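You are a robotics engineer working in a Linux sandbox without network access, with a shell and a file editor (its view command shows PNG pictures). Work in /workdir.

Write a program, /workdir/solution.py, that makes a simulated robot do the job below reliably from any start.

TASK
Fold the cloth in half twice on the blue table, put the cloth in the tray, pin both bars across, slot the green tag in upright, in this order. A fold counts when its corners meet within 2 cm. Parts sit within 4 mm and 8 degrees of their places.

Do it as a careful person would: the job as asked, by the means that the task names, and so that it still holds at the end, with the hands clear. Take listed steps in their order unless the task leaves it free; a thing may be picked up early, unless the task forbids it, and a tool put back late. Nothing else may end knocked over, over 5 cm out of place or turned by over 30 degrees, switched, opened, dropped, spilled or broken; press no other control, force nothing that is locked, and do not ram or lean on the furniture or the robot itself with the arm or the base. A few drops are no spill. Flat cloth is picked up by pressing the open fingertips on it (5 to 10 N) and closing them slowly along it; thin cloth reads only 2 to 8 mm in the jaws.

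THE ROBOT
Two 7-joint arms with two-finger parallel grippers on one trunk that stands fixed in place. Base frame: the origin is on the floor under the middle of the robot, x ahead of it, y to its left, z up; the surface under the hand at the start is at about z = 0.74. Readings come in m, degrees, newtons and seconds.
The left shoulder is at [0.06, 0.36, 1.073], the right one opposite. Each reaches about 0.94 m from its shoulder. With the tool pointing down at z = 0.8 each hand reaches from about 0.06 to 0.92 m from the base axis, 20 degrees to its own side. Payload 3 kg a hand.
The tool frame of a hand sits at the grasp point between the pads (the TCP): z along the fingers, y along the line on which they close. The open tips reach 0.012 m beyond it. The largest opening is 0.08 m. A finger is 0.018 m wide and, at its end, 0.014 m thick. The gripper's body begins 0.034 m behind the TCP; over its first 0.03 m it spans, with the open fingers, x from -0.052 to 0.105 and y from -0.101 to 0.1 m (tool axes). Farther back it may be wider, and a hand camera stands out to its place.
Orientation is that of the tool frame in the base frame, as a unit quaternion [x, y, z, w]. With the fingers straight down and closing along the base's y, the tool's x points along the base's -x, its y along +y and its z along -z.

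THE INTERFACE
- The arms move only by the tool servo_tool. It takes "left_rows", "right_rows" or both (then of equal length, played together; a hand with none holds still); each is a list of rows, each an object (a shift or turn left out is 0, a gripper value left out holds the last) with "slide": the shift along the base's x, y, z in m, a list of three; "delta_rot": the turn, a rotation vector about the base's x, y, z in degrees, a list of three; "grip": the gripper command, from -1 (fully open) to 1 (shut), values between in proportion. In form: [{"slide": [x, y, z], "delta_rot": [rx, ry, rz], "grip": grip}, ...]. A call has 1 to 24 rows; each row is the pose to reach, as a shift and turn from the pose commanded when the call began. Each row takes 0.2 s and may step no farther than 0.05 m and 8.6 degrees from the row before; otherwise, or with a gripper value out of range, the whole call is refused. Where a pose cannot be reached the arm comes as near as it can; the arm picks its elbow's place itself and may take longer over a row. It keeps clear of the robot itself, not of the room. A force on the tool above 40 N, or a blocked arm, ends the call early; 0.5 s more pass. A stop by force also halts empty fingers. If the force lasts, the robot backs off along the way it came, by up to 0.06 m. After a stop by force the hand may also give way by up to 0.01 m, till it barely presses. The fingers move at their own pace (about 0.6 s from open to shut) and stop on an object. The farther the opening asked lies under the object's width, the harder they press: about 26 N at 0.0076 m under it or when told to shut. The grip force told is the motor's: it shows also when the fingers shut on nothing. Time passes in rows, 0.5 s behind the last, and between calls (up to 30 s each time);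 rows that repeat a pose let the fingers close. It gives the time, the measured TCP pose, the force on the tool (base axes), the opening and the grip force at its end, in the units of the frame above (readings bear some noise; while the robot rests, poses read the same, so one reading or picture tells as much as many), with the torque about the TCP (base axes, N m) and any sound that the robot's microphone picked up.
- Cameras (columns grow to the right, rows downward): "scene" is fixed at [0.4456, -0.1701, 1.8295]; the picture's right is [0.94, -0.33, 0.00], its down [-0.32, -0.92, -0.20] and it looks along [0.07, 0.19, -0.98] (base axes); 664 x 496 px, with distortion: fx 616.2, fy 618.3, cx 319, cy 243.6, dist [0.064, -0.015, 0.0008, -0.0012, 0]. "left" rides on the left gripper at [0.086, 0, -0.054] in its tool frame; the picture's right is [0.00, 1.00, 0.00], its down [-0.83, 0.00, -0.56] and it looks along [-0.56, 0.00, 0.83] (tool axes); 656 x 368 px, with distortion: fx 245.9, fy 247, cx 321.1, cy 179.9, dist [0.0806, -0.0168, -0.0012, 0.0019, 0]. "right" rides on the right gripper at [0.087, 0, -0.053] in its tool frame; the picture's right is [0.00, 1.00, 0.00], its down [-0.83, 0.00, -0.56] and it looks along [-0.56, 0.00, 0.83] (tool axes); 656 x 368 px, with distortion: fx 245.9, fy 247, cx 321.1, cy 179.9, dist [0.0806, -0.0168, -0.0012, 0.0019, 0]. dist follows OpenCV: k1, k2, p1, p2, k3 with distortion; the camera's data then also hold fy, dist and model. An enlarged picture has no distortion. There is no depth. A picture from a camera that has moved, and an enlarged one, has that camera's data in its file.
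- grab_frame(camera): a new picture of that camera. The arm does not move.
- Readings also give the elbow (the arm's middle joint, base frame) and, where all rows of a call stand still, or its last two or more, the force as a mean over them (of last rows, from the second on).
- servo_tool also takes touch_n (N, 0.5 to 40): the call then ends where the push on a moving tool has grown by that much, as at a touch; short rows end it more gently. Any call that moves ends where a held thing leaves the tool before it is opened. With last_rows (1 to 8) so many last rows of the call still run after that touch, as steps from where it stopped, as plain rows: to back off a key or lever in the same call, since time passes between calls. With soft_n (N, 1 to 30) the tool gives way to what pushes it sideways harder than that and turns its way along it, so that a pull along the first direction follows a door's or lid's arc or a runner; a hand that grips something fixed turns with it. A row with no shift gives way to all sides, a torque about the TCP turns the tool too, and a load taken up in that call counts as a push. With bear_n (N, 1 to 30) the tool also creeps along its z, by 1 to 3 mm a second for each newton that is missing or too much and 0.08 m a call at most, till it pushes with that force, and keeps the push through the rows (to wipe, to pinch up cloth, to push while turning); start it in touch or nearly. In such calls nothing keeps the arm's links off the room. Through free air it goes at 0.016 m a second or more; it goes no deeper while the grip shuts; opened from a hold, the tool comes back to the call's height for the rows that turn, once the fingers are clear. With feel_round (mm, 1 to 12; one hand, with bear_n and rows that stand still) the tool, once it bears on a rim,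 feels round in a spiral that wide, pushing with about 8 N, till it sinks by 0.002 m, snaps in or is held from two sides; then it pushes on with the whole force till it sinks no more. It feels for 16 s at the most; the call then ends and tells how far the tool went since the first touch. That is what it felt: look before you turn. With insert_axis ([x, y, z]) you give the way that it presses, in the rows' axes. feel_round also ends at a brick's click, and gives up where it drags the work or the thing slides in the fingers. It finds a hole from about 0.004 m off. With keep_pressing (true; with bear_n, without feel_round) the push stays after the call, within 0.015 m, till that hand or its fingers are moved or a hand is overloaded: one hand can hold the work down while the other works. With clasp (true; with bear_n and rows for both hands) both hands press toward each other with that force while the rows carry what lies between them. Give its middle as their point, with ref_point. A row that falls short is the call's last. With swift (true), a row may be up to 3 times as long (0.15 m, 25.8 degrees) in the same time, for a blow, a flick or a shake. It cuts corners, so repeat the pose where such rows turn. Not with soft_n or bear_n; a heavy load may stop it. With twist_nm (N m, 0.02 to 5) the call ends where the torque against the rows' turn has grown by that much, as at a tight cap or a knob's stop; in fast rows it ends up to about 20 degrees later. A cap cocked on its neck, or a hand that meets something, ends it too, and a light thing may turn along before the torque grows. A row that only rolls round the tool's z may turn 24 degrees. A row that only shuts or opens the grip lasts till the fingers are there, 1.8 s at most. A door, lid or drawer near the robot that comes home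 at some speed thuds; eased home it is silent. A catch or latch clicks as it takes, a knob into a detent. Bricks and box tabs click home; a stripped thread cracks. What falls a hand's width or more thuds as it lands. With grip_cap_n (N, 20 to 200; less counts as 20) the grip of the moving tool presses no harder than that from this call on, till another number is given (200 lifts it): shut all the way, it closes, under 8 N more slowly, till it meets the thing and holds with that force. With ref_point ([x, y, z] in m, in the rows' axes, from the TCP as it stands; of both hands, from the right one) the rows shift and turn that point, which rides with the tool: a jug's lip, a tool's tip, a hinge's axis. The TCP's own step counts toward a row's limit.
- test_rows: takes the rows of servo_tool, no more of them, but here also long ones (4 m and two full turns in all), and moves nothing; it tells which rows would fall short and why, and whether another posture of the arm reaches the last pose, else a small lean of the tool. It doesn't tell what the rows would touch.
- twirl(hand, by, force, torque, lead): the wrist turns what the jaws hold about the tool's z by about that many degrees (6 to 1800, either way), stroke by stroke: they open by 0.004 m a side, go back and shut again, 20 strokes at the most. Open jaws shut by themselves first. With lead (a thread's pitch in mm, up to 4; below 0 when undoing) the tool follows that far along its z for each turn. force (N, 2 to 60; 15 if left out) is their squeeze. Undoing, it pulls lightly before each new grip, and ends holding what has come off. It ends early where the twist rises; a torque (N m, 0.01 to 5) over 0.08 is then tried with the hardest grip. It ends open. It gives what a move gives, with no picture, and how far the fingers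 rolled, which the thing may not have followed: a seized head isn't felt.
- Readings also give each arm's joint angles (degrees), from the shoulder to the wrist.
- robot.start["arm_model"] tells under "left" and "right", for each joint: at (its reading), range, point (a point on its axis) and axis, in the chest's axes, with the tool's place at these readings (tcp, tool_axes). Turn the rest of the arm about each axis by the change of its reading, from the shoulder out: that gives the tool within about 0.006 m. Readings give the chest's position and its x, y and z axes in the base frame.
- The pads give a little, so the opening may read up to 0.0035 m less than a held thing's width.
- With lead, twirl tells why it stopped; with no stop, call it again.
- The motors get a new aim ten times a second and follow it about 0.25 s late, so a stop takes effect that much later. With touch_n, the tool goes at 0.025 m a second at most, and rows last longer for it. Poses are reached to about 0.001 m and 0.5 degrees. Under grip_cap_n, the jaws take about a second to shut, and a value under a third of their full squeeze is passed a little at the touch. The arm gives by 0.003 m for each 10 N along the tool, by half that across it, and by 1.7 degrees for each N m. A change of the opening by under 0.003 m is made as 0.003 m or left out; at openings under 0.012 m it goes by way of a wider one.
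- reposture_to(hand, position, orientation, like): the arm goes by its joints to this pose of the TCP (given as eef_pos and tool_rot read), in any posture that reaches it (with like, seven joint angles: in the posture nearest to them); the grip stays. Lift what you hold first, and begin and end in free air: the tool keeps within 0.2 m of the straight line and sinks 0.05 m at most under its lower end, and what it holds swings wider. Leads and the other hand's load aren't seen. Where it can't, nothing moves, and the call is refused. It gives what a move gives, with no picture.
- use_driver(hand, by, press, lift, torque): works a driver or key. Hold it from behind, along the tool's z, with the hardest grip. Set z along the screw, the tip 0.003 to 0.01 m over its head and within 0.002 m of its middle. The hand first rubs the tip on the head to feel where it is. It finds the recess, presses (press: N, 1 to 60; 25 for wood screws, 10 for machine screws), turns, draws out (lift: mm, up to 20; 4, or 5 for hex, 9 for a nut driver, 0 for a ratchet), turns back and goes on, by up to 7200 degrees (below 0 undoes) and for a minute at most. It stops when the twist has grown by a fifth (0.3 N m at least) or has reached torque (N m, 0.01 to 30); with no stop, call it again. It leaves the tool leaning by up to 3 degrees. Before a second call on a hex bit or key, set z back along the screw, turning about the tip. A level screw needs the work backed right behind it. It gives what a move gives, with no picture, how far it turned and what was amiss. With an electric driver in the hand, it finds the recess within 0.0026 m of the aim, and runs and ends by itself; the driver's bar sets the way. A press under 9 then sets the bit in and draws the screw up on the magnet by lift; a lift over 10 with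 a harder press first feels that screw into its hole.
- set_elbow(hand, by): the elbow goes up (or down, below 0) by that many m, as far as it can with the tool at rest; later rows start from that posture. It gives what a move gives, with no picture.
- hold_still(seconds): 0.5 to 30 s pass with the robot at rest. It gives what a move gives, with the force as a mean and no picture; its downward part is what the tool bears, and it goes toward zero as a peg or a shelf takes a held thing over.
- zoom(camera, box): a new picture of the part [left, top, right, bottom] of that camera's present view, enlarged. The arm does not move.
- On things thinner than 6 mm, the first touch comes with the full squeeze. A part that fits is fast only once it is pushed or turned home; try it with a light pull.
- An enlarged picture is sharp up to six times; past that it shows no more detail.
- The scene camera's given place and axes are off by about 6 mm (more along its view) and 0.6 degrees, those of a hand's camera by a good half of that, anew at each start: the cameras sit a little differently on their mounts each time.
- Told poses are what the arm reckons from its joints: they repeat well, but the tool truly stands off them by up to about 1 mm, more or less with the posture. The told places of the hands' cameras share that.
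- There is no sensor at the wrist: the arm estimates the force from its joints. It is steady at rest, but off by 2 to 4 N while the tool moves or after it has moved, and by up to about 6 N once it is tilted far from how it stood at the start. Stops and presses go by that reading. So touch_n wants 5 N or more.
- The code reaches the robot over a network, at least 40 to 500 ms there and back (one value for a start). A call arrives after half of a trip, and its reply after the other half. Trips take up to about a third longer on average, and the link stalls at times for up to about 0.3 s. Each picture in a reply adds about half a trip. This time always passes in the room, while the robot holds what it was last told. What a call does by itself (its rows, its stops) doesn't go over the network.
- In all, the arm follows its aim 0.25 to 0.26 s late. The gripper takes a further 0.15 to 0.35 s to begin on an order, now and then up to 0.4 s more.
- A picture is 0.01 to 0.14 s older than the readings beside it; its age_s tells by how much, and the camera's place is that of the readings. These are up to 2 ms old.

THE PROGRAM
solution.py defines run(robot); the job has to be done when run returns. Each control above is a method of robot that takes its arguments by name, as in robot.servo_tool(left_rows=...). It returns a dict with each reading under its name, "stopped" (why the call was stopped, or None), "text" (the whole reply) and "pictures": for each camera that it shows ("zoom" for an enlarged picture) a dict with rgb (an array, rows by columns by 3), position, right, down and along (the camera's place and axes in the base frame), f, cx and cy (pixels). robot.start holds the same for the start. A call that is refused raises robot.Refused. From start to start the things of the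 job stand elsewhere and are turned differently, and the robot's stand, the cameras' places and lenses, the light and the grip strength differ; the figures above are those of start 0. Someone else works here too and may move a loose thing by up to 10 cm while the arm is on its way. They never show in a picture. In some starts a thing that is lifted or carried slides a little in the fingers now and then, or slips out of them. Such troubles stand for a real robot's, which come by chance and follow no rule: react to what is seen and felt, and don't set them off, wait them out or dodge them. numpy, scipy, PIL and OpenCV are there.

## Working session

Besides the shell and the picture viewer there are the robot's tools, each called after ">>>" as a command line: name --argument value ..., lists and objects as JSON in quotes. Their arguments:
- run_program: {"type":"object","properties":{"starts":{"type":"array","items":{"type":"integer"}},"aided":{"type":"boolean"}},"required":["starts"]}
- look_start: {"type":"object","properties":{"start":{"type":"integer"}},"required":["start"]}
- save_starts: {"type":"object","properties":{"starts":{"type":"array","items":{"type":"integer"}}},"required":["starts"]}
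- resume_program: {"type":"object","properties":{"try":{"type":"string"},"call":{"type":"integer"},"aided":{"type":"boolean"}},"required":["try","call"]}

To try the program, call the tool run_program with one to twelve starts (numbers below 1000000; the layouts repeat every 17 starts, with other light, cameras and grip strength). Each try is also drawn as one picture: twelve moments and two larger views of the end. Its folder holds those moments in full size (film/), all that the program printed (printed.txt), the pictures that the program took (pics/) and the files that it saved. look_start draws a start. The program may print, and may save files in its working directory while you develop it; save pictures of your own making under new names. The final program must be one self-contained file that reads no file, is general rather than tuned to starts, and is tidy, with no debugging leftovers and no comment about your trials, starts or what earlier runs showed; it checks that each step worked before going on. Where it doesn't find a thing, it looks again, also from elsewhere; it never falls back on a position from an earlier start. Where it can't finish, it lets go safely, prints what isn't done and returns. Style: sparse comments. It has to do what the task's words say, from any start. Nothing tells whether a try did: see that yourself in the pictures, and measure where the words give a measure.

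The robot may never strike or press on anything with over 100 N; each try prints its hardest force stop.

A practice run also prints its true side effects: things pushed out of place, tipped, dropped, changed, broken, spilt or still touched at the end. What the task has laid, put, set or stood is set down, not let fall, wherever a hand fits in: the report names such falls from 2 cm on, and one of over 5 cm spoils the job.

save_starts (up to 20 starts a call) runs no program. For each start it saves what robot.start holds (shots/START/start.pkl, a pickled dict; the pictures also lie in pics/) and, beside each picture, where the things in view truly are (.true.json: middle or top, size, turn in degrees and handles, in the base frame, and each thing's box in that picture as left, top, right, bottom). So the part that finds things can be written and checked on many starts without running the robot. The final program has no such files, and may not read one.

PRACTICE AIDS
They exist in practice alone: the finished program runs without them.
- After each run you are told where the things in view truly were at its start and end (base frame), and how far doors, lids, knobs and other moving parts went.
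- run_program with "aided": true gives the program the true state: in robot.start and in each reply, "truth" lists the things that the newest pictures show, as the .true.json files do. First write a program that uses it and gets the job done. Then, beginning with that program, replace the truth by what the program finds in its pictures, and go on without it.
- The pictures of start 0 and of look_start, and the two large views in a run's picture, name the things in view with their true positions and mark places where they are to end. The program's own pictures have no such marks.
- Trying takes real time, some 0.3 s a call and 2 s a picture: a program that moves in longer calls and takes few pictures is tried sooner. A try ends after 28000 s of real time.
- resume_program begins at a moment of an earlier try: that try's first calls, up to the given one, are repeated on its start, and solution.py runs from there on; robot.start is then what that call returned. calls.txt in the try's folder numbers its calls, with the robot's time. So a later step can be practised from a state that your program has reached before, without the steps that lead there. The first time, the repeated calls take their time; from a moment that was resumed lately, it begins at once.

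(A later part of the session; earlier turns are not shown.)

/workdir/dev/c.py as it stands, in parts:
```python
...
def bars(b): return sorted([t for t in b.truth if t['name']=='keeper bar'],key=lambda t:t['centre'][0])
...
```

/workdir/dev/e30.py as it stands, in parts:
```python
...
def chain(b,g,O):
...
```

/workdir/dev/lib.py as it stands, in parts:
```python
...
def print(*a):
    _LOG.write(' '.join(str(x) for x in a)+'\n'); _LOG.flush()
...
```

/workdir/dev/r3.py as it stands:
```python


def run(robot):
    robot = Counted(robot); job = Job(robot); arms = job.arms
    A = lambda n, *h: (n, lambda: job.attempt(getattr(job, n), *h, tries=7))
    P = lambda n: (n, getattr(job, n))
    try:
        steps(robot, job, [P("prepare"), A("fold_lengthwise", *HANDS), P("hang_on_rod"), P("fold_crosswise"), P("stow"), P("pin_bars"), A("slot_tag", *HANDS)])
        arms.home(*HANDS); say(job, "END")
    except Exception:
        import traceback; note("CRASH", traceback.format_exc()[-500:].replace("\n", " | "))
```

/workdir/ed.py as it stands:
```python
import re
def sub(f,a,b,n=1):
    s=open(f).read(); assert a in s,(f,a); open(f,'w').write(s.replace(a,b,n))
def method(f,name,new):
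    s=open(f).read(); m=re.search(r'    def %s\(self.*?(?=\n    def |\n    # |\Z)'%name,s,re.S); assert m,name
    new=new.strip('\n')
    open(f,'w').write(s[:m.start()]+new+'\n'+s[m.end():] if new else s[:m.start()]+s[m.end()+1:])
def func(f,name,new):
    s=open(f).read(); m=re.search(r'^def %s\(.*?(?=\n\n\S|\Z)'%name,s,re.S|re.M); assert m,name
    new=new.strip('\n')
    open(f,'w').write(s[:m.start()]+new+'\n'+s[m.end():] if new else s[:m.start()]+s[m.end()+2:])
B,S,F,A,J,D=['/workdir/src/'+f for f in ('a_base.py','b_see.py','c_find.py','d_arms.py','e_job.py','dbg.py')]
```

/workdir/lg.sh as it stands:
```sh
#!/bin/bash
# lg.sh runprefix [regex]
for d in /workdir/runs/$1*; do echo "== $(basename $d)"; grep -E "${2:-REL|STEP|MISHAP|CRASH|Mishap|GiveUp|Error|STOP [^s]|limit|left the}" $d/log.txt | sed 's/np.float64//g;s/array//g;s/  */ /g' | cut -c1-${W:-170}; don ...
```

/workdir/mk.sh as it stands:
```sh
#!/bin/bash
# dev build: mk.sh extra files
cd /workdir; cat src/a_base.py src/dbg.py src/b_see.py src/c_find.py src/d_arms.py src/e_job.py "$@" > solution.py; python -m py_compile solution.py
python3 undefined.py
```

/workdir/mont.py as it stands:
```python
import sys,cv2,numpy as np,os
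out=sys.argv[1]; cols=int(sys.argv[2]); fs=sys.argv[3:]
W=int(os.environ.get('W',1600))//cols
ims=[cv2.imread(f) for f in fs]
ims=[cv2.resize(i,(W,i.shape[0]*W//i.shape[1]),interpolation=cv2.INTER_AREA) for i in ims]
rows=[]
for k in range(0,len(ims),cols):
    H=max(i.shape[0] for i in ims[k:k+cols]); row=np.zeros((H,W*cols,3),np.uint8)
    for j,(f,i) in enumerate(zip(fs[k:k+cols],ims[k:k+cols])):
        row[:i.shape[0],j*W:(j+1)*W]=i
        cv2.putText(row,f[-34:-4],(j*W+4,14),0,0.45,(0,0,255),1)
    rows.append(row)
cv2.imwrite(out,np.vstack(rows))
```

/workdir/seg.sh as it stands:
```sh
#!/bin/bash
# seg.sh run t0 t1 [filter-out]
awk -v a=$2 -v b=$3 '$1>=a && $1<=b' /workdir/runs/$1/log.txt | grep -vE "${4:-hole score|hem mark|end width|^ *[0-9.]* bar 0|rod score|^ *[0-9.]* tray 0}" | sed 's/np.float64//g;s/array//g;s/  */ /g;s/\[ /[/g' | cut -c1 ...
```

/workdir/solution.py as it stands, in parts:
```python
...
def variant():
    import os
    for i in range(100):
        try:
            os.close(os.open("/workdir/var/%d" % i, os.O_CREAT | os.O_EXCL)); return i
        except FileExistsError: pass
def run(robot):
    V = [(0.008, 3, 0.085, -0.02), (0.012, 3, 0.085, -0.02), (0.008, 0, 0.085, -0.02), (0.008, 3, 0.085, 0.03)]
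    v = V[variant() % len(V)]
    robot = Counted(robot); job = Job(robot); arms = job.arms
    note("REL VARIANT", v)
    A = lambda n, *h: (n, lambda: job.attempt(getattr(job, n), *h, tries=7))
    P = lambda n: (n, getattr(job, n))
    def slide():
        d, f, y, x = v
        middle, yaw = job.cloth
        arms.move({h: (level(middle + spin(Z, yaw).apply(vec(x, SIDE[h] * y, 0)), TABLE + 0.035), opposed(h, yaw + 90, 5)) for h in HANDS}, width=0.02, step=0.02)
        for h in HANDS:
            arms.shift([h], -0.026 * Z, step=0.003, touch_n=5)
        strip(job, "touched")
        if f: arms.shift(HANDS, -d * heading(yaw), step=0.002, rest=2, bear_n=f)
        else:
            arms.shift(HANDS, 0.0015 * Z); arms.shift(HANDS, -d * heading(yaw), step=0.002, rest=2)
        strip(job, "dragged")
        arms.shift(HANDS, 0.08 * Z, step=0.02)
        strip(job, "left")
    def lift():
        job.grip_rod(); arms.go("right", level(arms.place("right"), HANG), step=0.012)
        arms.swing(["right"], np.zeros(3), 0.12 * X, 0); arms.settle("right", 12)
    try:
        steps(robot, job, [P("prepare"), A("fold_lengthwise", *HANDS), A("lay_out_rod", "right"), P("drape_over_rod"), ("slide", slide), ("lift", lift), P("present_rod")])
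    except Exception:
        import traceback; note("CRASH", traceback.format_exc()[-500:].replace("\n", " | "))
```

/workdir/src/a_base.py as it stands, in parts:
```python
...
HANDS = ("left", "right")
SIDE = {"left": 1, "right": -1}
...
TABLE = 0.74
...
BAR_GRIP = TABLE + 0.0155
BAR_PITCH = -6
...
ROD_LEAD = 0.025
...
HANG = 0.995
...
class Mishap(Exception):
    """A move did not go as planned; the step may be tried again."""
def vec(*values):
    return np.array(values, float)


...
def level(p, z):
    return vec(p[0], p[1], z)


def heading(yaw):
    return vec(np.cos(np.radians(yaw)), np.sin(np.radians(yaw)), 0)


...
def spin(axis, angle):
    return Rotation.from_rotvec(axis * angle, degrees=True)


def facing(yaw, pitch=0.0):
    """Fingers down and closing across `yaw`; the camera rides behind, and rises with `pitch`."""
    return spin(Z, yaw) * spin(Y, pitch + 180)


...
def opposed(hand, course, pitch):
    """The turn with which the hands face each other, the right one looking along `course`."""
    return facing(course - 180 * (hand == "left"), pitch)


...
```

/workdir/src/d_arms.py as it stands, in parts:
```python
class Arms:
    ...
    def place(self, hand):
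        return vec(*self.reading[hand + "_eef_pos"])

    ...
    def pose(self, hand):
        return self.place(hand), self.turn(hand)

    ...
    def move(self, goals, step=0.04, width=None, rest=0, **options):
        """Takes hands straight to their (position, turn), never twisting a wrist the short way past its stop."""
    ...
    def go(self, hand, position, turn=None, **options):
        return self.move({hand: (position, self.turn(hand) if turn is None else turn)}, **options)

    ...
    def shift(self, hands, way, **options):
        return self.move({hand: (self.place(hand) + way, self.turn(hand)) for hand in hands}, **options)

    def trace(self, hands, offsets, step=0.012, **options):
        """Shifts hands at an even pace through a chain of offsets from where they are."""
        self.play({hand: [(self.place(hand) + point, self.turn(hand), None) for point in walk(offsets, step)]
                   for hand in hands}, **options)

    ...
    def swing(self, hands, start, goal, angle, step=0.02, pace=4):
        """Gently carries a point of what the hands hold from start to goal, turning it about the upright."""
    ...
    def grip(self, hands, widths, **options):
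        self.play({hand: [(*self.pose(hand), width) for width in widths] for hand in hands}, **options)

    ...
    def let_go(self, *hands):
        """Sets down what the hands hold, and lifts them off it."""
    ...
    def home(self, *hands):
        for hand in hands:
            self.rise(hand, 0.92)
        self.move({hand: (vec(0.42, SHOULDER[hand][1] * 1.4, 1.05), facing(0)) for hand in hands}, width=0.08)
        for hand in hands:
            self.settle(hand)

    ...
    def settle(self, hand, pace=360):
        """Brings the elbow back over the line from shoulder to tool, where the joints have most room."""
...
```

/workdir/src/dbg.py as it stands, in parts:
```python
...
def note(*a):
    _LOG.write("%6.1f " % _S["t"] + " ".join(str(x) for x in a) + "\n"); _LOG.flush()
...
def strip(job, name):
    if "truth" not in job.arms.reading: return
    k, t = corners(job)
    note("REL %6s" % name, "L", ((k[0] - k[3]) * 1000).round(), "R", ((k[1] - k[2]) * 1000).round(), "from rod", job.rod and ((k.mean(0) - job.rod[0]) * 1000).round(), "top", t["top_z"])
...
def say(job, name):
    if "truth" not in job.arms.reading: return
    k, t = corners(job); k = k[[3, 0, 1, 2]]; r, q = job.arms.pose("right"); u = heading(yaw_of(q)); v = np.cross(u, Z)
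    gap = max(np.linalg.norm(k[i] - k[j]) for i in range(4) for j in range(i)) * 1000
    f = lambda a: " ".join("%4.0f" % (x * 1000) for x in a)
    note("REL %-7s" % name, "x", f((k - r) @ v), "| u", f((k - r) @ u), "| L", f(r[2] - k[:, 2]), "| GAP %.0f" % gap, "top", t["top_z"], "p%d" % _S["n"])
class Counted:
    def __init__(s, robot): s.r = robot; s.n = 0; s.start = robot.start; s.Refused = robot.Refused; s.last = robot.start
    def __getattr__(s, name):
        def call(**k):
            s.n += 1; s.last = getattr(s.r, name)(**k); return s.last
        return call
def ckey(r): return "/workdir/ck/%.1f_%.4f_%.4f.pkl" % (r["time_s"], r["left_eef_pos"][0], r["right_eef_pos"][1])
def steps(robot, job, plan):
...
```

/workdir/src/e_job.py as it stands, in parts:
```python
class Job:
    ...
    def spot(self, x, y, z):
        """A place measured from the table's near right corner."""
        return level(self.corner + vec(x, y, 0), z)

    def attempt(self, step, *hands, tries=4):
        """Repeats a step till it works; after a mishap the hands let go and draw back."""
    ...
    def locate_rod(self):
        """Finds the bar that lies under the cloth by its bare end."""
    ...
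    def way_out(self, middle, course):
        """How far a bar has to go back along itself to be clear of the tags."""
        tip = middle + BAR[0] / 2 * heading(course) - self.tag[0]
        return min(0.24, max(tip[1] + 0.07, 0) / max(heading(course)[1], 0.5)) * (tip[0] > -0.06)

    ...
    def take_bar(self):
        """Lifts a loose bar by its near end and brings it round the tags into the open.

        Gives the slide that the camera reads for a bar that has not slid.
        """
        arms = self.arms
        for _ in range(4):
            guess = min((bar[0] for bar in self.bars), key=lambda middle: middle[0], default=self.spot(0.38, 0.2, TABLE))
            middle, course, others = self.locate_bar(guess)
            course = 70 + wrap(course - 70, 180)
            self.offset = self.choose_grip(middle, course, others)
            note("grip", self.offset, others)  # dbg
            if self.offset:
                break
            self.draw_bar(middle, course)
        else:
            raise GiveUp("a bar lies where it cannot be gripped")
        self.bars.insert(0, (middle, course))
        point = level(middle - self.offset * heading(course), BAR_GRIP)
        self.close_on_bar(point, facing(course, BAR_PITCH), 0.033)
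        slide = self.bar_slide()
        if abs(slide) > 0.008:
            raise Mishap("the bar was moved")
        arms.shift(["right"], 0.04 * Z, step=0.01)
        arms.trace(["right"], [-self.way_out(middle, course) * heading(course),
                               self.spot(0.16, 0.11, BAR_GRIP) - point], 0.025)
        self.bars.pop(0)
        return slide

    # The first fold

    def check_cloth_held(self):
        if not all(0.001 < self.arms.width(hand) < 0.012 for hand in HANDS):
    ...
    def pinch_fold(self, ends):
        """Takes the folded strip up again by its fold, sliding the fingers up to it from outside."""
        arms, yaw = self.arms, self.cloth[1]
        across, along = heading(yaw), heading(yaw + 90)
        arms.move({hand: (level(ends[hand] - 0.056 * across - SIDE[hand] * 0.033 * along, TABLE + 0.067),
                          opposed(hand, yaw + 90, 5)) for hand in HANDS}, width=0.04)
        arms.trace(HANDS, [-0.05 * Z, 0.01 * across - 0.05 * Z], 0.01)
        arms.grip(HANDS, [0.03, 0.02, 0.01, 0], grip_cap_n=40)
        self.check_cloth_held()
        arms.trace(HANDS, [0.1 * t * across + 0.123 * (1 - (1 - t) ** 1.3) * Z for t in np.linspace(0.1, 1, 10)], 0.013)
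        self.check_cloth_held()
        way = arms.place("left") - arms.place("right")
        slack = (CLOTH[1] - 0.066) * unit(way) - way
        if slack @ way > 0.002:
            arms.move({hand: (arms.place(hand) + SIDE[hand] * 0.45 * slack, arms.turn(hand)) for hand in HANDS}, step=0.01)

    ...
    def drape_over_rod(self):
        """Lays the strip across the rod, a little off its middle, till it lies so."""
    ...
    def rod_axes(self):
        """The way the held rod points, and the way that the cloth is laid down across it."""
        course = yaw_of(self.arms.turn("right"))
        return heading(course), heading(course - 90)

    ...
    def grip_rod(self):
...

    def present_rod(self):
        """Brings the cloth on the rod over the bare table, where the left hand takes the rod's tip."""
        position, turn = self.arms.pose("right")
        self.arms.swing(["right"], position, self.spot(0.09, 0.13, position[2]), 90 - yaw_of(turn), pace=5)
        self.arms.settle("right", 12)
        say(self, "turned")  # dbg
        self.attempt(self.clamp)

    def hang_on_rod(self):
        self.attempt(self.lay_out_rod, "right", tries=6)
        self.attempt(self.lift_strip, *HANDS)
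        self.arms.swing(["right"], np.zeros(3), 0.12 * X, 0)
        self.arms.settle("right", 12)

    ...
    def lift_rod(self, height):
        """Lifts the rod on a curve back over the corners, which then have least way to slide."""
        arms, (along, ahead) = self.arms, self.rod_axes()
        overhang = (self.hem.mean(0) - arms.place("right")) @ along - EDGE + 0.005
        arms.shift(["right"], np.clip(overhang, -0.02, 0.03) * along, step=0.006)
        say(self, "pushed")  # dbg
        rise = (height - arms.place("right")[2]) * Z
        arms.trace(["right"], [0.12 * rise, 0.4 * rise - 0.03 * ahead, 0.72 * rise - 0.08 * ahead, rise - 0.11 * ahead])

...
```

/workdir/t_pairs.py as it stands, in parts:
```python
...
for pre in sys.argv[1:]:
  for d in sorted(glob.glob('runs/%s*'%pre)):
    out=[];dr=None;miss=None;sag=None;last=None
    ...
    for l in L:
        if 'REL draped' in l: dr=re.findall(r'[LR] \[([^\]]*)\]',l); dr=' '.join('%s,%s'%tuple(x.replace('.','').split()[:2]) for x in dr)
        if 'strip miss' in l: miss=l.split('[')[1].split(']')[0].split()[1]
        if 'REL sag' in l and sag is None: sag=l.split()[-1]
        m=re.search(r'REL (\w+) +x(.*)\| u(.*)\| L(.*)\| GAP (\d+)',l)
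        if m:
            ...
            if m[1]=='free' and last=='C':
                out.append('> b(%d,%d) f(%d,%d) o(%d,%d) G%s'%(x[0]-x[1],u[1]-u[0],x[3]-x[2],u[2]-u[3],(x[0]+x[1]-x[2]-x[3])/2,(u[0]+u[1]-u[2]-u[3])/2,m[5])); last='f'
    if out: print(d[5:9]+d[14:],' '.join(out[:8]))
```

```bash
cd /workdir; W=130 ./seg.sh 108_start17 83 160 "hole|ERR|bar 0" | sed 's/J\[.*\]//' | tail -75; grep CRASH runs/108_start17/log.txt | cut -c1-700
```

```text
 85.0 mv r [710.1 -263.6 825.8] w32.8 F[-1 0 1]  
 86.3 mv r [709.6 -265.5 780.5] w32.8 F[-1 -1 0]  
 88.1 mv r [710.1 -263.3 754.6] w32.8 F[0 0 0]  
 89.3 mv r [710.2 -263.2 754.8] w21.5 F[1 -1 0]  
 89.3 pic 011_r
 89.3 in hand [1.5 -1. -0. ]
 89.3 HELD keeper bar [84.4 -0.1 -6.8] yaw 0.7 tilt 0 [0.74, 0.756]
 91.1 mv r [710. -262.5 795.1] w21.5 F[2 2 -1]  
 93.6 mv r [509.9 -237.6 795.8] w0.0 F[0 0 0]  STOP stopped in row 9 (right hand): the held thing left t
 93.6 MISHAP lay_out_rod stopped in row 9 (right hand): the held thing left the tool; the commanded pose is now the measured one
 95.0 mv r [510.2 -237.5 795.8] w33.9 F[0 0 0]  
 96.4 mv r [509.8 -237.8 879.6] w33.9 F[0 -1 0]  
 97.2 mv l [419.5 503.5 1049.7] w80.0 F[1 0 0]  
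 100.8 mv r [688.6 -179.4 957.6] w80.0 F[0 1 1]  
 100.8 pic 012_r
 102.6 mv r [787.7 -163.5 957.7] w80.0 F[0 1 0]  
 102.6 pic 013_r
 102.6 grip 0.085 []
 106.2 mv r [792.6 -250. 826.5] w33.1 F[1 0 0]  
 107.7 mv r [792.2 -249.7 780. ] w33.1 F[-1 1 0]  
 109.2 mv r [791.9 -249.6 755.7] w33.1 F[0 0 1]  
 110.4 mv r [791.9 -249.6 755.8] w0.0 F[0 0 1]  
 110.4 MISHAP lay_out_rod the bar was missed
 112.0 mv r [791.9 -249.6 755.8] w33.9 F[0 0 1]  
 113.7 mv r [791.9 -250.3 879.5] w33.9 F[0 1 -1]  
 114.6 mv l [420. 504.1 1050.1] w80.0 F[2 -1 0]  
 117.8 mv r [688.5 -178.9 958.1] w80.0 F[1 -1 -1]  
 117.8 pic 014_r
 119.9 mv r [786.3 -87.5 956.3] w80.0 F[0 0 0]  
 119.9 pic 015_r
 119.9 grip 0.085 []
 123.6 mv r [805.9 -166.8 826. ] w33.1 F[0 1 -1]  
 125.0 mv r [806.6 -165.9 780.5] w33.1 F[-1 0 0]  
 126.7 mv r [805.1 -165.9 755.2] w33.1 F[0 1 -1]  
 127.9 mv r [805.1 -165.9 755.2] w21.5 F[0 1 -1]  
 127.9 pic 016_r
 127.9 in hand [0.75 -1. 0. ]
 127.9 HELD keeper bar [84.1 -0.2 -7.2] yaw 0.4 tilt 0 [0.74, 0.756]
 129.6 mv r [804.8 -165.8 795.3] w21.5 F[0 0 -1]  
 133.4 mv r [508.8 -238.2 795.5] w21.5 F[-1 1 0]  
 136.2 mv r [508.4 -147.9 860.2] w21.5 F[2 1 0]  
 138.1 mv r [507.9 -148.1 859.6] w21.5 F[0 1 0]  STOP settle
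 140.1 mv r [316. -115.1 796. ] w21.5 F[1 0 -1]  
 140.9 mv r [316.2 -115.1 785.3] w21.5 F[0 0 -1]  
 142.7 mv r [317.2 -114. 757.9] w21.5 F[-1 0 1]  
 143.8 mv r [316.3 -115.1 755.6] w39.7 F[0 -1 0]  
 145.4 mv r [375.8 -114.6 861.2] w39.7 F[0 0 0]  
 146.6 mv r [375.9 -114.4 861.1] w39.7 F[0 0 0]  STOP settle
 147.4 mv r [375.6 -114.7 880.3] w39.7 F[-1 1 0]  
 148.6 mv r [365.6 -115.2 958.2] w79.5 F[0 0 0]  
 148.6 pic 017_r
 148.6 STEP drape_over_rod call 83
 153.8 mv l [579.1 22.5 859.9] w80.0 F[0 1 1]  J[10 17 0 132 -10
 153.8 pic 018_l
 153.8 pic 019_r
 153.8 end width 130
 153.8 end width 131
 153.8 REL strip miss [128.9 9.1] yaw 0.7
 155.3 mv l [516.3 12.4 807.3] w40.0 F[0 -1 1]  J[12 18 -1 142 -
 157.1 mv l [526.2 12.9 757.9] w40.0 F[0 1 1]  J[12 26 -2 139 
 159.3 mv l [527.1 12.8 757.4] w2.3 F[1 1 2]  J[11 26 -1 138 -14
 159.3 CRASH ^^^^^^^^^^^^^^^^ | File "solution.py", line 748, in grip | self.play({hand: [(*self.pose(hand), width) for width in w
 159.3 CRASH ^^^^^^^^^^^^^^^^ |   File "solution.py", line 748, in grip |     self.play({hand: [(*self.pose(hand), width) for width in widths] for hand in hands}, **options) |     ~~~~~~~~~^^^^^^^^^^^^^^^^^^^^^^^^^^^^^^^^^^^^^^^^^^^^^^^^^^^^^^^^^^^^^^^^^^^^^^^^^^^^^^^^^^^^^^ |   File "solution.py", line 687, in play |     raise Mishap(stop) | <run_path>.Mishap: stopped in row 4 (right hand): the force on the tool passed its limit at 90 N (the readings are from after the stop); the commanded pose is now the measured one | 
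```

```bash
cd /workdir; R=runs/108_start17; W=1400 python3 mont.py view/b.png 2 $R/012_r.png $R/014_r.png $R/019_r.png $R/film/$(ls $R/film | tail -1); grep -E "^ *15[5-9]" $R/log.txt | grep mv | cut -c1-220
```

```text
 155.3   mv l [516.3  12.4 807.3] w40.0 F[ 0 -1  1] J[ 19  32  18 119 -23  36 -34] | r [ 522.4 -272.3  806.6] w39.7 F[1 0 0] J[ 12  18  -1 142 -13  21 -69] 
 157.1   mv l [526.2  12.9 757.9] w40.0 F[0 1 1] J[ 21  39  16 115 -26  33 -33] | r [ 535.2 -270.2  769.2] w39.1 F[-3  1 27] J[ 12  26  -2 139 -14  15 -67] 
 159.3   mv l [527.1  12.8 757.4] w2.3 F[1 1 2] J[ 21  39  16 115 -26  33 -33] | r [ 538.  -270.7  768.8] w0.0 F[ 1 -1 -1] J[ 11  26  -1 138 -14  15 -68] STOP stopped in row 4 (right hand): the force on the tool passed i
```

View /workdir/view/b.png

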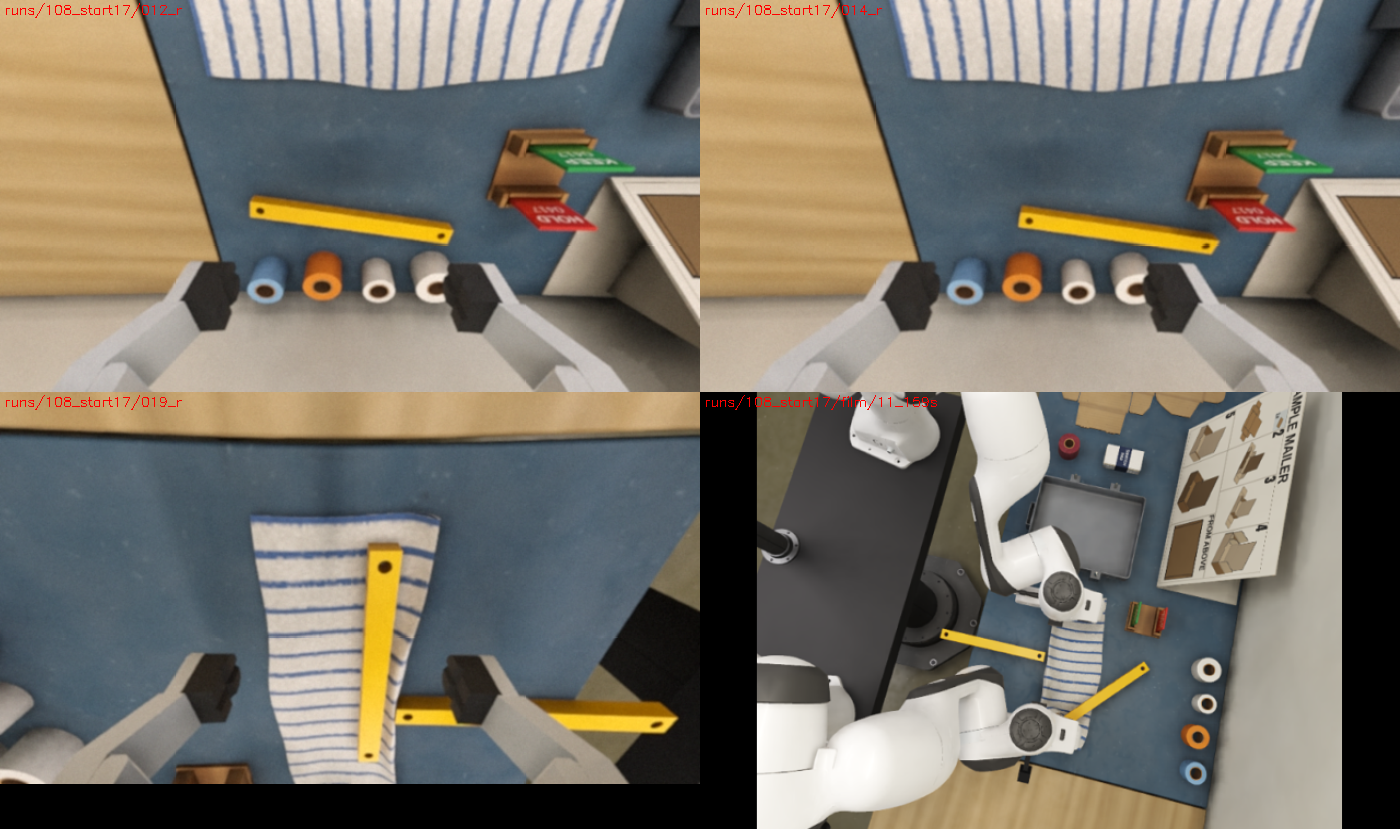

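```bash
cd /workdir; cat > t_slips.py <<'E'
import glob,re
n=0
for d in sorted(glob.glob('runs/*')):
    if int(d[5:8])<80: continue
    try: L=open(d+'/log.txt').read().split('\n')
    except: continue
    n+=1; step='';grip=0
    for i,l in enumerate(L):
        if 'STEP' in l: step=l.split()[2]
        if 'in hand' in l: grip=float(l.split()[0])
        if 'held thing' in l and ' mv ' in l and ' w0.0' in l:
            m=re.search(r'mv (\w) \[([^\]]*)\]',l); print(d[5:],step,l.split()[0],'dt %.1f'%(float(l.split()[0])-grip),m[1],m[2],re.search(r'row \d+',l)[0])
print(n)
E
python3 t_slips.py | cut -c1-110
```

```text
Traceback (most recent call last):
  File "/workdir/t_slips.py", line 10, in <module>
    if 'in hand' in l: grip=float(l.split()[0])
                            ~~~~~^^^^^^^^^^^^^^
ValueError: could not convert string to float: 'for'
```

```bash
cd /workdir; sed -i "s/if 'in hand' in l:/if ' in hand [' in l or ' in hand None' in l:/" t_slips.py; python3 t_slips.py | cut -c1-110; grep -h "MISHAP" runs/09[6-9]*/log.txt runs/10*/log.txt | awk '{$1="";print}' | cut -c1-60 | sed 's/row [0-9]*/row N/' | sort | uniq -c | sort -rn
```

```text
083_start6 pin_bars 320.0 dt 9.7 r  452.9 -223.9  834.3 row 2
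087_start2  149.3 dt 149.3 r 644.8  -1.6 872.3 row 4
089_start2  309.8 dt 309.8 r  535.3 -165.9  858.8 row 8
090_start43 pin_bars 390.5 dt 30.1 r  623.9 -157.8  848.9 row 9
095_start30 hang_on_rod 199.4 dt 2.4 r  308.8 -130.   809.1 row 5
096_start54 hang_on_rod 245.4 dt 1.4 r 360.7 -85.8 797.8 row 4
096_start54 pin_bars 412.4 dt 1.4 r  500.8 -178.6  787.4 row 5
096_start59 pin_bars 465.3 dt 13.7 r 647.  -15.  834.2 row 10
096_start66 hang_on_rod 110.0 dt 1.5 r  765.5 -266.4  788.5 row 5
096_start66 hang_on_rod 129.6 dt 3.7 r  646.5 -211.4  825.1 row 6
097_start76 hang_on_rod 90.5 dt 1.7 r  724.  -309.9  794.1 row 5
098_start0  20.3 dt 20.3 l 531.7  23.2 781.7 row 3
099_start0  331.7 dt 331.7 l 517.7  19.1 797.8 row 4
099_start0  351.6 dt 351.6 l 521.   16.2 784.6 row 3
099_start1  135.5 dt 135.5 l 584.6  10.5 787.9 row 4
100_start85 pin_bars 345.8 dt 10.4 r  509.3 -240.8  835.9 row 2
100_start85 pin_bars 363.5 dt 4.2 r  577.5 -250.3  795.3 row 11
100_start85 slot_tag 606.3 dt 167.5 l 431.1 -99.1 863.  row 3
100_start85 slot_tag 638.1 dt 199.3 l 425.   11.5 862.9 row 4
100_start87 hang_on_rod 99.7 dt 2.1 r  743.8 -333.   795.  row 5
101_start111 pin_bars 398.8 dt 13.5 r  579.5 -155.3  836.  row 3
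101_start114 hang_on_rod 194.6 dt 1.7 r 320.4 -67.  804.7 row 5
105_start120 hang_on_rod 165.5 dt 2.4 r  316.5 -116.7  858.6 row 9
105_start121 pin_bars 558.1 dt 2.7 r  499.3 -325.7  794.9 row 1
105_start121 pin_bars 577.2 dt 1.8 r  495.3 -328.2  789.7 row 5
107_start23 hang_on_rod 165.5 dt 1.8 r  315.8 -115.1  801.  row 4
107_start27 hang_on_rod 157.3 dt 2.0 r 364.2 -64.5 835.2 row 7
108_start17 lay_out_rod 93.6 dt 4.3 r  509.9 -237.6  795.8 row 9
109
     16  MISHAP clamp the cloth is not seen hanging from the rod
     12  MISHAP clamp the rod's tip is not to be seen
      9  MISHAP <lambda> the fingers met something above the bar
      7  MISHAP lay_out_rod the bar was moved
      7  MISHAP lay_out_rod the bar was missed
      6  MISHAP <lambda> out of reach
      5  MISHAP lay_out_rod stopped in row N (right hand): the held 
      5  MISHAP fold_lengthwise the cloth is not in both hands
      5  MISHAP <lambda> stopped in row N (right hand): the held thi
      4  MISHAP slot_tag the tag was missed
      4  MISHAP lift_strip stopped in row N (right hand): the held t
      4  MISHAP lay_out_rod stopped in row N (right hand): the force
      4  MISHAP clamp the cloth does not hang as it should
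      4  MISHAP <lambda> the bar did not go onto its pins
      3  MISHAP lay_out_rod the fingers met something above the bar
      2  MISHAP slot_tag the tag did not go into its pocket
      2  MISHAP slot_tag stopped in row N (left hand): the held thin
      2  MISHAP <lambda> stopped in row N (right hand): the held th
      1  MISHAP lift_strip out of reach
      1  MISHAP <lambda> the bar was moved
      1  MISHAP <lambda> the bar was missed
      1  MISHAP <lambda> stopped in row N (right hand): the force on
```

```bash
cd /workdir; cat > dev/x2.py <<'E'


def variant():
    import os
    for i in range(100):
        try:
            os.close(os.open("/workdir/var/%d" % i, os.O_CREAT | os.O_EXCL)); return i
        except FileExistsError: pass
def run(robot):
    V = eval(open("/workdir/variants.txt").read())
    v = V[variant() % len(V)]
    robot = Counted(robot); job = Job(robot); arms = job.arms
    note("REL VARIANT", v)
    A = lambda n, *h: (n, lambda: job.attempt(getattr(job, n), *h, tries=7))
    P = lambda n: (n, getattr(job, n))
    def slide():
        middle, yaw = job.cloth
        at = lambda x, y, z: level(middle + spin(Z, yaw).apply(vec(x, y, 0)), TABLE + z)
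        if "both" in v:
            x0, x1, z, y = v["both"]
            arms.move({h: (at(x0, SIDE[h] * y, 0.04), opposed(h, yaw + 90, 5)) for h in HANDS}, width=0.0, step=0.02)
            arms.trace(HANDS, [(z + 0.012 - 0.04) * Z, (z + 0.012 - 0.04) * Z + (x1 - x0) * heading(yaw)], 0.004)
            strip(job, "dragged")
            arms.shift(HANDS, 0.08 * Z, step=0.02)
            strip(job, "left")
        if "top" in v:
            x0, x1, z = v["top"]
            arms.home("left")
            arms.go("right", at(x0, ROD_LEAD, 0.12), facing(yaw, BAR_PITCH), width=0); arms.settle("right")
            arms.go("right", at(x0, ROD_LEAD, 0.06), step=0.02)
            arms.trace(["right"], [(z + 0.012 - 0.06) * Z, (z + 0.012 - 0.06) * Z + (x1 - x0) * heading(yaw)], 0.004)
            strip(job, "dragged")
            arms.shift(["right"], 0.08 * Z, step=0.02)
            strip(job, "left")
    def lift():
        job.grip_rod()
        p, q = arms.pose("right"); along, ahead = job.rod_axes()
        if "tilt" in v:
            angle, forward = v["tilt"]
            arms.go("right", p + 0.03 * Z + forward * along, spin(ahead, angle) * q, step=0.006)
            arms.go("right", level(arms.place("right"), HANG - 0.04), step=0.012)
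            arms.go("right", level(p + 0.12 * X, HANG), q, step=0.012)
        else:
            arms.go("right", level(arms.place("right"), HANG), step=0.012)
            arms.swing(["right"], np.zeros(3), 0.12 * X, 0)
        arms.settle("right", 12)
    try:
        steps(robot, job, [P("prepare"), A("fold_lengthwise", *HANDS), A("lay_out_rod", "right"), P("drape_over_rod"), ("slide", slide), ("lift", lift), P("present_rod")])
    except Exception:
        import traceback; note("CRASH", traceback.format_exc()[-300:].replace("\n", " | "))
E
echo '[dict(tilt=(12,0.02)), dict(top=(-0.03,-0.065,0.023)), dict(both=(-0.03,-0.065,0.008,0.085)), dict()]' > variants.txt
rm -f var/*; ./mk.sh dev/x2.py
```

```text
undefined: {}
unknown attrs: set()
```

>>> resume_program --try "108_start24" --call 79 --aided true

```text
start 24: the program ran to its end; ended at 207 s after 24 calls; force stops 0; side effects: ks bar is still touched; picture: runs/109_start24/film.png
truly, at the start (base frame, m): cloth middle [0.512, -0.065, 0.741], its own corners [[0.366, 0.113, 0.741], [0.389, -0.246, 0.742], [0.649, -0.238, 0.741], [0.626, 0.12, 0.741]], 100% lying open; blue table top [0.649, 0.365, 0.74], turned -90.0 degrees; tray top [0.545, 0.265, 0.744], turned -90.0 degrees; keeper bar middle [0.821, -0.1, 0.748], turned -89.0 degrees; keeper bar middle [0.696, -0.148, 0.748], turned -88.0 degrees; green tag middle [0.705, 0.08, 0.78], turned -90.0 degrees; tray middle [0.539, 0.265, 0.767], turned -90.0 degrees; binding roll middle [0.46, 0.465, 0.756], turned 90.0 degrees; swatch pad middle [0.6, 0.465, 0.752], turned -180.0 degrees; leaflet middle [0.843, 0.375, 0.873], turned -90.0 degrees; brown mailer right inner wall middle [0.52, 0.564, 0.741], turned to 0.0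 degrees (shut 90.0, open 0.0); red tag middle [0.765, 0.08, 0.78], turned -90.0 degrees; brown mailer right wall top middle [0.52, 0.595, 0.741], turned to 0.0 degrees (shut 90.0, open 0.0)
truly, at the end (base frame, m): cloth middle [0.443, -0.06, 0.915], its own corners [[0.431, 0.004, 0.858], [0.459, -0.007, 0.8], [0.462, -0.004, 0.797], [0.417, 0.002, 0.871]], 10% lying open; blue table top [0.649, 0.365, 0.74], turned -90.0 degrees; keeper bar middle [0.821, -0.1, 0.748], turned -89.0 degrees; keeper bar middle [0.439, -0.086, 0.987], turned -90.0 degrees; green tag middle [0.705, 0.08, 0.78], turned -90.0 degrees; tray middle [0.539, 0.265, 0.767], turned -90.0 degrees; red tag middle [0.765, 0.08, 0.78], turned -90.0 degrees; binding roll middle [0.46, 0.465, 0.756], turned 90.0 degrees; swatch pad middle [0.6, 0.465, 0.752], turned -180.0 degrees
truly, parts that move: brown mailer right inner wall turns from 90 (shut) to 0 (open) degrees: 0 at the start, 0 to 0 on the way, 0 at the end; brown mailer right wall top turns from 90 (shut) to 0 (open) degrees: 0 at the start, 0 to 0 on the way, 0 at the end; brown mailer right front ear turns from 90 (shut) to 0 (open) degrees: -0 at the start, -0 to -0 on the way, -0 at the end; brown mailer right outer wall turns from 90 (shut) to 0 (open) degrees: 0 at the start, 0 to 0 on the way, 0 at the end; brown mailer right back ear turns from 90 (shut) to 0 (open) degrees: 0 at the start, 0 to 0 on the way, 0 at the end; brown mailer front wall turns from 90 (shut) to 0 (open) degrees: 0 at the start, 0 to 0 on the way, 0 at the end
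```

```bash
cd /workdir; W=220 ./lg.sh 109 "VARIANT|draped|touched|dragged|REL +left|REL C |MISHAP|CRASH|REL sag|STEP slide" | cut -c1-210
```

```text
== 109_start24
 0.0 REL VARIANT {'tilt': (12, 0.02)}
 0.0 STEP slide call 0
 204.9 REL sag 0.0
 206.8 CRASH line 812, in look | return self.zoom(hand, target) if close else self.view(hand) | ~~~~~~~~~^^^^^^^^^^^^^^ | File "solution.py", line 786, in zoom | lens, half = self.robot.start["pictures"][hand],
```

```bash
cd /workdir; python3 - <<'E'
from ed import *
sub(D,"s.last = robot.start\n","s.last = robot.start\n    def fill(s):\n        if len(s.start['pictures']) < 3: s.start = dict(s.start, pictures={c: s.grab_frame(camera=c)['pictures'][c] for c in HANDS + ('scene',)})\n        return s\n")
for f in ('dev/x2.py','dev/r3.py'): sub(f,"Counted(robot)","Counted(robot).fill()")
E
cat > pv.py <<'E'
import sys,glob,re,numpy as np
# pv.py prefix... : pair vectors at every REL state
for pre in sys.argv[1:]:
  for d in sorted(glob.glob('runs/%s*'%pre)):
    out=[]
    for l in open(d+'/log.txt'):
        if 'VARIANT' in l: out.append(l.split('VARIANT')[1].strip())
        if re.search('REL +(dragged|left|draped) L',l): out.append('[%s]'%' '.join('%s,%s'%tuple(x.replace('.','').split()[:2]) for x in re.findall(r'[LR] \[([^\]]*)\]',l)))
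        if 'REL sag' in l and abs(float(l.split()[-1]))>4: out.append('s'+l.split()[-1])
        if 'MISHAP' in l or 'CRASH' in l: out.append('!'+l[7:60].strip())
        m=re.search(r'REL (\w+) +x(.*)\| u(.*)\| L(.*)\| GAP (\d+)',l)
        if m:
            x,u,h=[np.array(g.split(),int) for g in m.groups()[1:4]]
            if m[1] in ('C','turned','lifted'): out.append('| %s %d/%d b(%d,%d) f(%d,%d)'%(m[1][0],h[2],h[1],h[1]-h[0],u[1]-u[0],h[2]-h[3],u[2]-u[3]))
            if m[1]=='free': out.append('> b(%d,%d) f(%d,%d) o(%d,%d) G%s'%(x[0]-x[1],u[1]-u[0],x[3]-x[2],u[2]-u[3],(x[0]+x[1]-x[2]-x[3])/2,(u[0]+u[1]-u[2]-u[3])/2,m[5]))
    print(d[5:9]+d[14:],' '.join(out))
E
python3 pv.py 107_start24 108_start24 109; ./mk.sh dev/x2.py
```

```text
107_24 (7, 3, 3) [-1,5 -3,4] [1,8 -2,4] | t 193/139 b(12,-2) f(-2,-11) | C 193/138 b(11,1) f(-2,-11)
108_24 (0.008, 0, 0.085, -0.02) [0,5 -4,4] [1,9 -2,4] [6,9 -2,3] [6,10 -2,4] | t 192/138 b(10,9) f(-2,-2) | C 192/136 b(9,12) f(-2,-4)
109_24 {'tilt': (12, 0.02)} | t 195/137 b(13,2) f(-3,-2) !CRASH line 812, in look |     return self.zoom(hand,
undefined: {}
unknown attrs: set()
```

>>> resume_program --try "108_start24" --call 79 --aided true

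```text
start 24: the program ran to its end; ended at 221 s after 35 calls; force stops 0; side effects: ks bar is still touched; ticking is still touched; picture: runs/110_start24/film.png
truly, at the start (base frame, m): cloth middle [0.512, -0.065, 0.741], its own corners [[0.366, 0.113, 0.741], [0.389, -0.246, 0.742], [0.649, -0.238, 0.741], [0.626, 0.12, 0.741]], 100% lying open; blue table top [0.649, 0.365, 0.74], turned -90.0 degrees; tray top [0.545, 0.265, 0.744], turned -90.0 degrees; keeper bar middle [0.821, -0.1, 0.748], turned -89.0 degrees; keeper bar middle [0.696, -0.148, 0.748], turned -88.0 degrees; green tag middle [0.705, 0.08, 0.78], turned -90.0 degrees; tray middle [0.539, 0.265, 0.767], turned -90.0 degrees; binding roll middle [0.46, 0.465, 0.756], turned 90.0 degrees; swatch pad middle [0.6, 0.465, 0.752], turned -180.0 degrees; leaflet middle [0.843, 0.375, 0.873], turned -90.0 degrees; brown mailer right inner wall middle [0.52, 0.564, 0.741], turned to 0.0 degrees (shut 90.0, open 0.0); red tag middle [0.765, 0.08, 0.78], turned -90.0 degrees; brown mailer right wall top middle [0.52, 0.595, 0.741], turned to 0.0 degrees (shut 90.0, open 0.0)
truly, at the end (base frame, m): cloth middle [0.441, -0.035, 0.917], its own corners [[0.422, 0.031, 0.859], [0.45, 0.021, 0.803], [0.455, 0.023, 0.801], [0.42, 0.023, 0.871]], 8% lying open; blue table top [0.649, 0.365, 0.74], turned -90.0 degrees; tray top [0.545, 0.265, 0.744], turned -90.0 degrees; keeper bar middle [0.821, -0.1, 0.748], turned -89.0 degrees; keeper bar middle [0.438, -0.087, 0.988], turned -90.0 degrees; green tag middle [0.705, 0.08, 0.78], turned -90.0 degrees; tray middle [0.539, 0.265, 0.767], turned -90.0 degrees; red tag middle [0.765, 0.08, 0.78], turned -90.0 degrees
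truly, parts that move: brown mailer right inner wall turns from 90 (shut) to 0 (open) degrees: 0 at the start, 0 to 0 on the way, 0 at the end; brown mailer right wall top turns from 90 (shut) to 0 (open) degrees: 0 at the start, 0 to 0 on the way, 0 at the end; brown mailer right front ear turns from 90 (shut) to 0 (open) degrees: -0 at the start, -0 to -0 on the way, -0 at the end; brown mailer right outer wall turns from 90 (shut) to 0 (open) degrees: 0 at the start, 0 to 0 on the way, 0 at the end; brown mailer right back ear turns from 90 (shut) to 0 (open) degrees: 0 at the start, 0 to 0 on the way, 0 at the end; brown mailer front wall turns from 90 (shut) to 0 (open) degrees: 0 at the start, 0 to 0 on the way, 0 at the end
```

>>> resume_program --try "108_start24" --call 79 --aided true

```text
start 24: the program ran to its end; ended at 217 s after 33 calls; force stops 0; side effects: ks bar is still touched; ticking is still touched; picture: runs/111_start24/film.png
truly, at the start (base frame, m): cloth middle [0.512, -0.065, 0.741], its own corners [[0.366, 0.113, 0.741], [0.389, -0.246, 0.742], [0.649, -0.238, 0.741], [0.626, 0.12, 0.741]], 100% lying open; blue table top [0.649, 0.365, 0.74], turned -90.0 degrees; tray top [0.545, 0.265, 0.744], turned -90.0 degrees; keeper bar middle [0.821, -0.1, 0.748], turned -89.0 degrees; keeper bar middle [0.696, -0.148, 0.748], turned -88.0 degrees; green tag middle [0.705, 0.08, 0.78], turned -90.0 degrees; tray middle [0.539, 0.265, 0.767], turned -90.0 degrees; binding roll middle [0.46, 0.465, 0.756], turned 90.0 degrees; swatch pad middle [0.6, 0.465, 0.752], turned -180.0 degrees; leaflet middle [0.843, 0.375, 0.873], turned -90.0 degrees; brown mailer right inner wall middle [0.52, 0.564, 0.741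], turned to 0.0 degrees (shut 90.0, open 0.0); red tag middle [0.765, 0.08, 0.78], turned -90.0 degrees; brown mailer right wall top middle [0.52, 0.595, 0.741], turned to 0.0 degrees (shut 90.0, open 0.0)
truly, at the end (base frame, m): cloth middle [0.441, -0.034, 0.916], its own corners [[0.419, 0.031, 0.859], [0.451, 0.023, 0.803], [0.454, 0.026, 0.802], [0.416, 0.021, 0.87]], 8% lying open; blue table top [0.649, 0.365, 0.74], turned -90.0 degrees; tray top [0.545, 0.265, 0.744], turned -90.0 degrees; keeper bar middle [0.821, -0.1, 0.748], turned -89.0 degrees; keeper bar middle [0.438, -0.085, 0.987], turned -89.0 degrees; green tag middle [0.705, 0.08, 0.78], turned -90.0 degrees; tray middle [0.539, 0.265, 0.767], turned -90.0 degrees; red tag middle [0.765, 0.08, 0.78], turned -90.0 degrees
truly, parts that move: brown mailer right inner wall turns from 90 (shut) to 0 (open) degrees: 0 at the start, 0 to 0 on the way, 0 at the end; brown mailer right wall top turns from 90 (shut) to 0 (open) degrees: 0 at the start, 0 to 0 on the way, 0 at the end; brown mailer right front ear turns from 90 (shut) to 0 (open) degrees: -0 at the start, -0 to -0 on the way, -0 at the end; brown mailer right outer wall turns from 90 (shut) to 0 (open) degrees: 0 at the start, 0 to 0 on the way, 0 at the end; brown mailer right back ear turns from 90 (shut) to 0 (open) degrees: 0 at the start, 0 to 0 on the way, 0 at the end; brown mailer front wall turns from 90 (shut) to 0 (open) degrees: 0 at the start, 0 to 0 on the way, 0 at the end
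```

>>> resume_program --try "108_start24" --call 79 --aided true

```text
start 24: the program ran to its end; ended at 212 s after 31 calls; force stops 0; side effects: ks bar is still touched; ticking is still touched; picture: runs/112_start24/film.png
truly, at the start (base frame, m): cloth middle [0.512, -0.065, 0.741], its own corners [[0.366, 0.113, 0.741], [0.389, -0.246, 0.742], [0.649, -0.238, 0.741], [0.626, 0.12, 0.741]], 100% lying open; blue table top [0.649, 0.365, 0.74], turned -90.0 degrees; tray top [0.545, 0.265, 0.744], turned -90.0 degrees; keeper bar middle [0.821, -0.1, 0.748], turned -89.0 degrees; keeper bar middle [0.696, -0.148, 0.748], turned -88.0 degrees; green tag middle [0.705, 0.08, 0.78], turned -90.0 degrees; tray middle [0.539, 0.265, 0.767], turned -90.0 degrees; binding roll middle [0.46, 0.465, 0.756], turned 90.0 degrees; swatch pad middle [0.6, 0.465, 0.752], turned -180.0 degrees; leaflet middle [0.843, 0.375, 0.873], turned -90.0 degrees; brown mailer right inner wall middle [0.52, 0.564, 0.741], turned to 0.0 degrees (shut 90.0, open 0.0); red tag middle [0.765, 0.08, 0.78], turned -90.0 degrees; brown mailer right wall top middle [0.52, 0.595, 0.741], turned to 0.0 degrees (shut 90.0, open 0.0)
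truly, at the end (base frame, m): cloth middle [0.441, -0.029, 0.919], its own corners [[0.417, 0.028, 0.861], [0.452, 0.024, 0.805], [0.46, 0.037, 0.803], [0.412, 0.028, 0.874]], 10% lying open; blue table top [0.649, 0.365, 0.74], turned -90.0 degrees; tray top [0.545, 0.265, 0.744], turned -90.0 degrees; keeper bar middle [0.821, -0.1, 0.748], turned -89.0 degrees; keeper bar middle [0.439, -0.086, 0.988], turned -90.0 degrees; green tag middle [0.705, 0.08, 0.78], turned -90.0 degrees; tray middle [0.539, 0.265, 0.767], turned -90.0 degrees; red tag middle [0.765, 0.08, 0.78], turned -90.0 degrees
truly, parts that move: brown mailer right inner wall turns from 90 (shut) to 0 (open) degrees: 0 at the start, 0 to 0 on the way, 0 at the end; brown mailer right wall top turns from 90 (shut) to 0 (open) degrees: 0 at the start, 0 to 0 on the way, 0 at the end; brown mailer right front ear turns from 90 (shut) to 0 (open) degrees: -0 at the start, -0 to -0 on the way, -0 at the end; brown mailer right outer wall turns from 90 (shut) to 0 (open) degrees: 0 at the start, 0 to 0 on the way, 0 at the end; brown mailer right back ear turns from 90 (shut) to 0 (open) degrees: 0 at the start, 0 to 0 on the way, 0 at the end; brown mailer front wall turns from 90 (shut) to 0 (open) degrees: 0 at the start, 0 to 0 on the way, 0 at the end
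```

```bash
cd /workdir; python3 pv.py 110 111 112
```

```text
110_24 {'top': (-0.03, -0.065, 0.023)} [3,12 -1,4] [3,12 -1,3] | t 194/136 b(12,7) f(-3,0) | C 193/137 b(12,8) f(-2,-2)
111_24 {'both': (-0.03, -0.065, 0.008, 0.085)} [8,8 -2,3] [8,8 -2,4] | t 194/137 b(10,10) f(-2,-2) | C 192/136 b(11,9) f(-1,-3)
112_24 {} | t 193/135 b(13,-1) f(-2,-11) | C 190/134 b(13,0) f(-2,-13)
```

```bash
cd /workdir; python3 - <<'E'
from ed import *
method(J,'lift_strip','''
    def hoist(self, chain, tilt=12):
        """Lifts the rod tip first through a chain of offsets, so that the outer layer settles toward the fold."""
        arms = self.arms
        position, turn = arms.pose("right")
        arms.go("right", position + chain[0], spin(self.rod_axes()[1], tilt) * turn, step=0.006)
        arms.trace(["right"], np.array(chain[1:-1]) - chain[0])
        arms.go("right", position + chain[-1], turn, step=0.012)

    def lift_strip(self):
        """Lifts the rod with the strip hanging over it."""
        arms = self.arms
        self.drape_over_rod()
        try:
            self.grip_rod()
            rise = (HANG - BAR_GRIP) * Z
            self.hoist([vec(0.02, 0, 0.03), rise + vec(0.02, 0, -0.04), rise + 0.12 * X])
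        except Mishap:
            arms.let_go("right")
            self.locate_rod()
            raise
''')
sub(J,'''        self.arms.swing(["right"], np.zeros(3), 0.12 * X, 0)
''','')
sub(J,'''        arms.trace(["right"], [0.12 * rise, 0.4 * rise - 0.03 * ahead, 0.72 * rise - 0.08 * ahead, rise - 0.11 * ahead])''',
'''        self.hoist([0.12 * rise, 0.4 * rise - 0.03 * ahead, 0.72 * rise - 0.08 * ahead, rise - 0.11 * ahead], VAR["tilt"])''')
sub(J,'''        arms.shift(["right"], 0.04 * Z, step=0.01)
        arms.trace(["right"], [-self.way_out(middle, course) * heading(course),
                               self.spot(0.16, 0.11, BAR_GRIP) - point], 0.025)
        self.bars.pop(0)
''','''        try:
            arms.shift(["right"], 0.04 * Z, step=0.01)
            arms.trace(["right"], [-self.way_out(middle, course) * heading(course),
                                   self.spot(0.16, 0.11, BAR_GRIP) - point], 0.025)
        except Mishap:
            self.bars[0] = level(arms.place("right") + middle - point, middle[2]), course
            raise
        self.bars.pop(0)
''')
sub(J,'''        arms.grip(HANDS, [0.03, 0.02, 0.01, 0], grip_cap_n=40)''','''        if max(arms.place(hand)[2] for hand in HANDS) > TABLE + 0.022:
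            raise Mishap("the fingers met something on the cloth")
        arms.grip(HANDS, [0.03, 0.02, 0.01, 0], grip_cap_n=40)''')
E
cat > dev/r4.py <<'E'


VAR = {}
def variant():
    import os
    for i in range(100):
        try:
            os.close(os.open("/workdir/var/%d" % i, os.O_CREAT | os.O_EXCL)); return i
        except FileExistsError: pass
def run(robot):
    V = eval(open("/workdir/variants.txt").read()); VAR.update(V[variant() % len(V)])
    robot = Counted(robot).fill(); job = Job(robot); arms = job.arms
    note("REL VARIANT", VAR)
    A = lambda n, *h: (n, lambda: job.attempt(getattr(job, n), *h, tries=7))
    P = lambda n: (n, getattr(job, n))
    try:
        plan = [P("prepare"), A("fold_lengthwise", *HANDS), P("hang_on_rod"), P("fold_crosswise"), P("stow"), P("pin_bars"), A("slot_tag", *HANDS)]
        steps(robot, job, plan[:VAR.get("n", 9)])
        say(job, "END")
    except Exception:
        import traceback; note("CRASH", traceback.format_exc()[-300:].replace("\n", " | "))
E
echo '[dict(tilt=12,n=5), dict(tilt=0,n=5), dict(tilt=0,n=5), dict(tilt=12,n=5)]' > variants.txt; rm -f var/*; ./mk.sh dev/r4.py
```

```text
undefined: {}
unknown attrs: set()
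```

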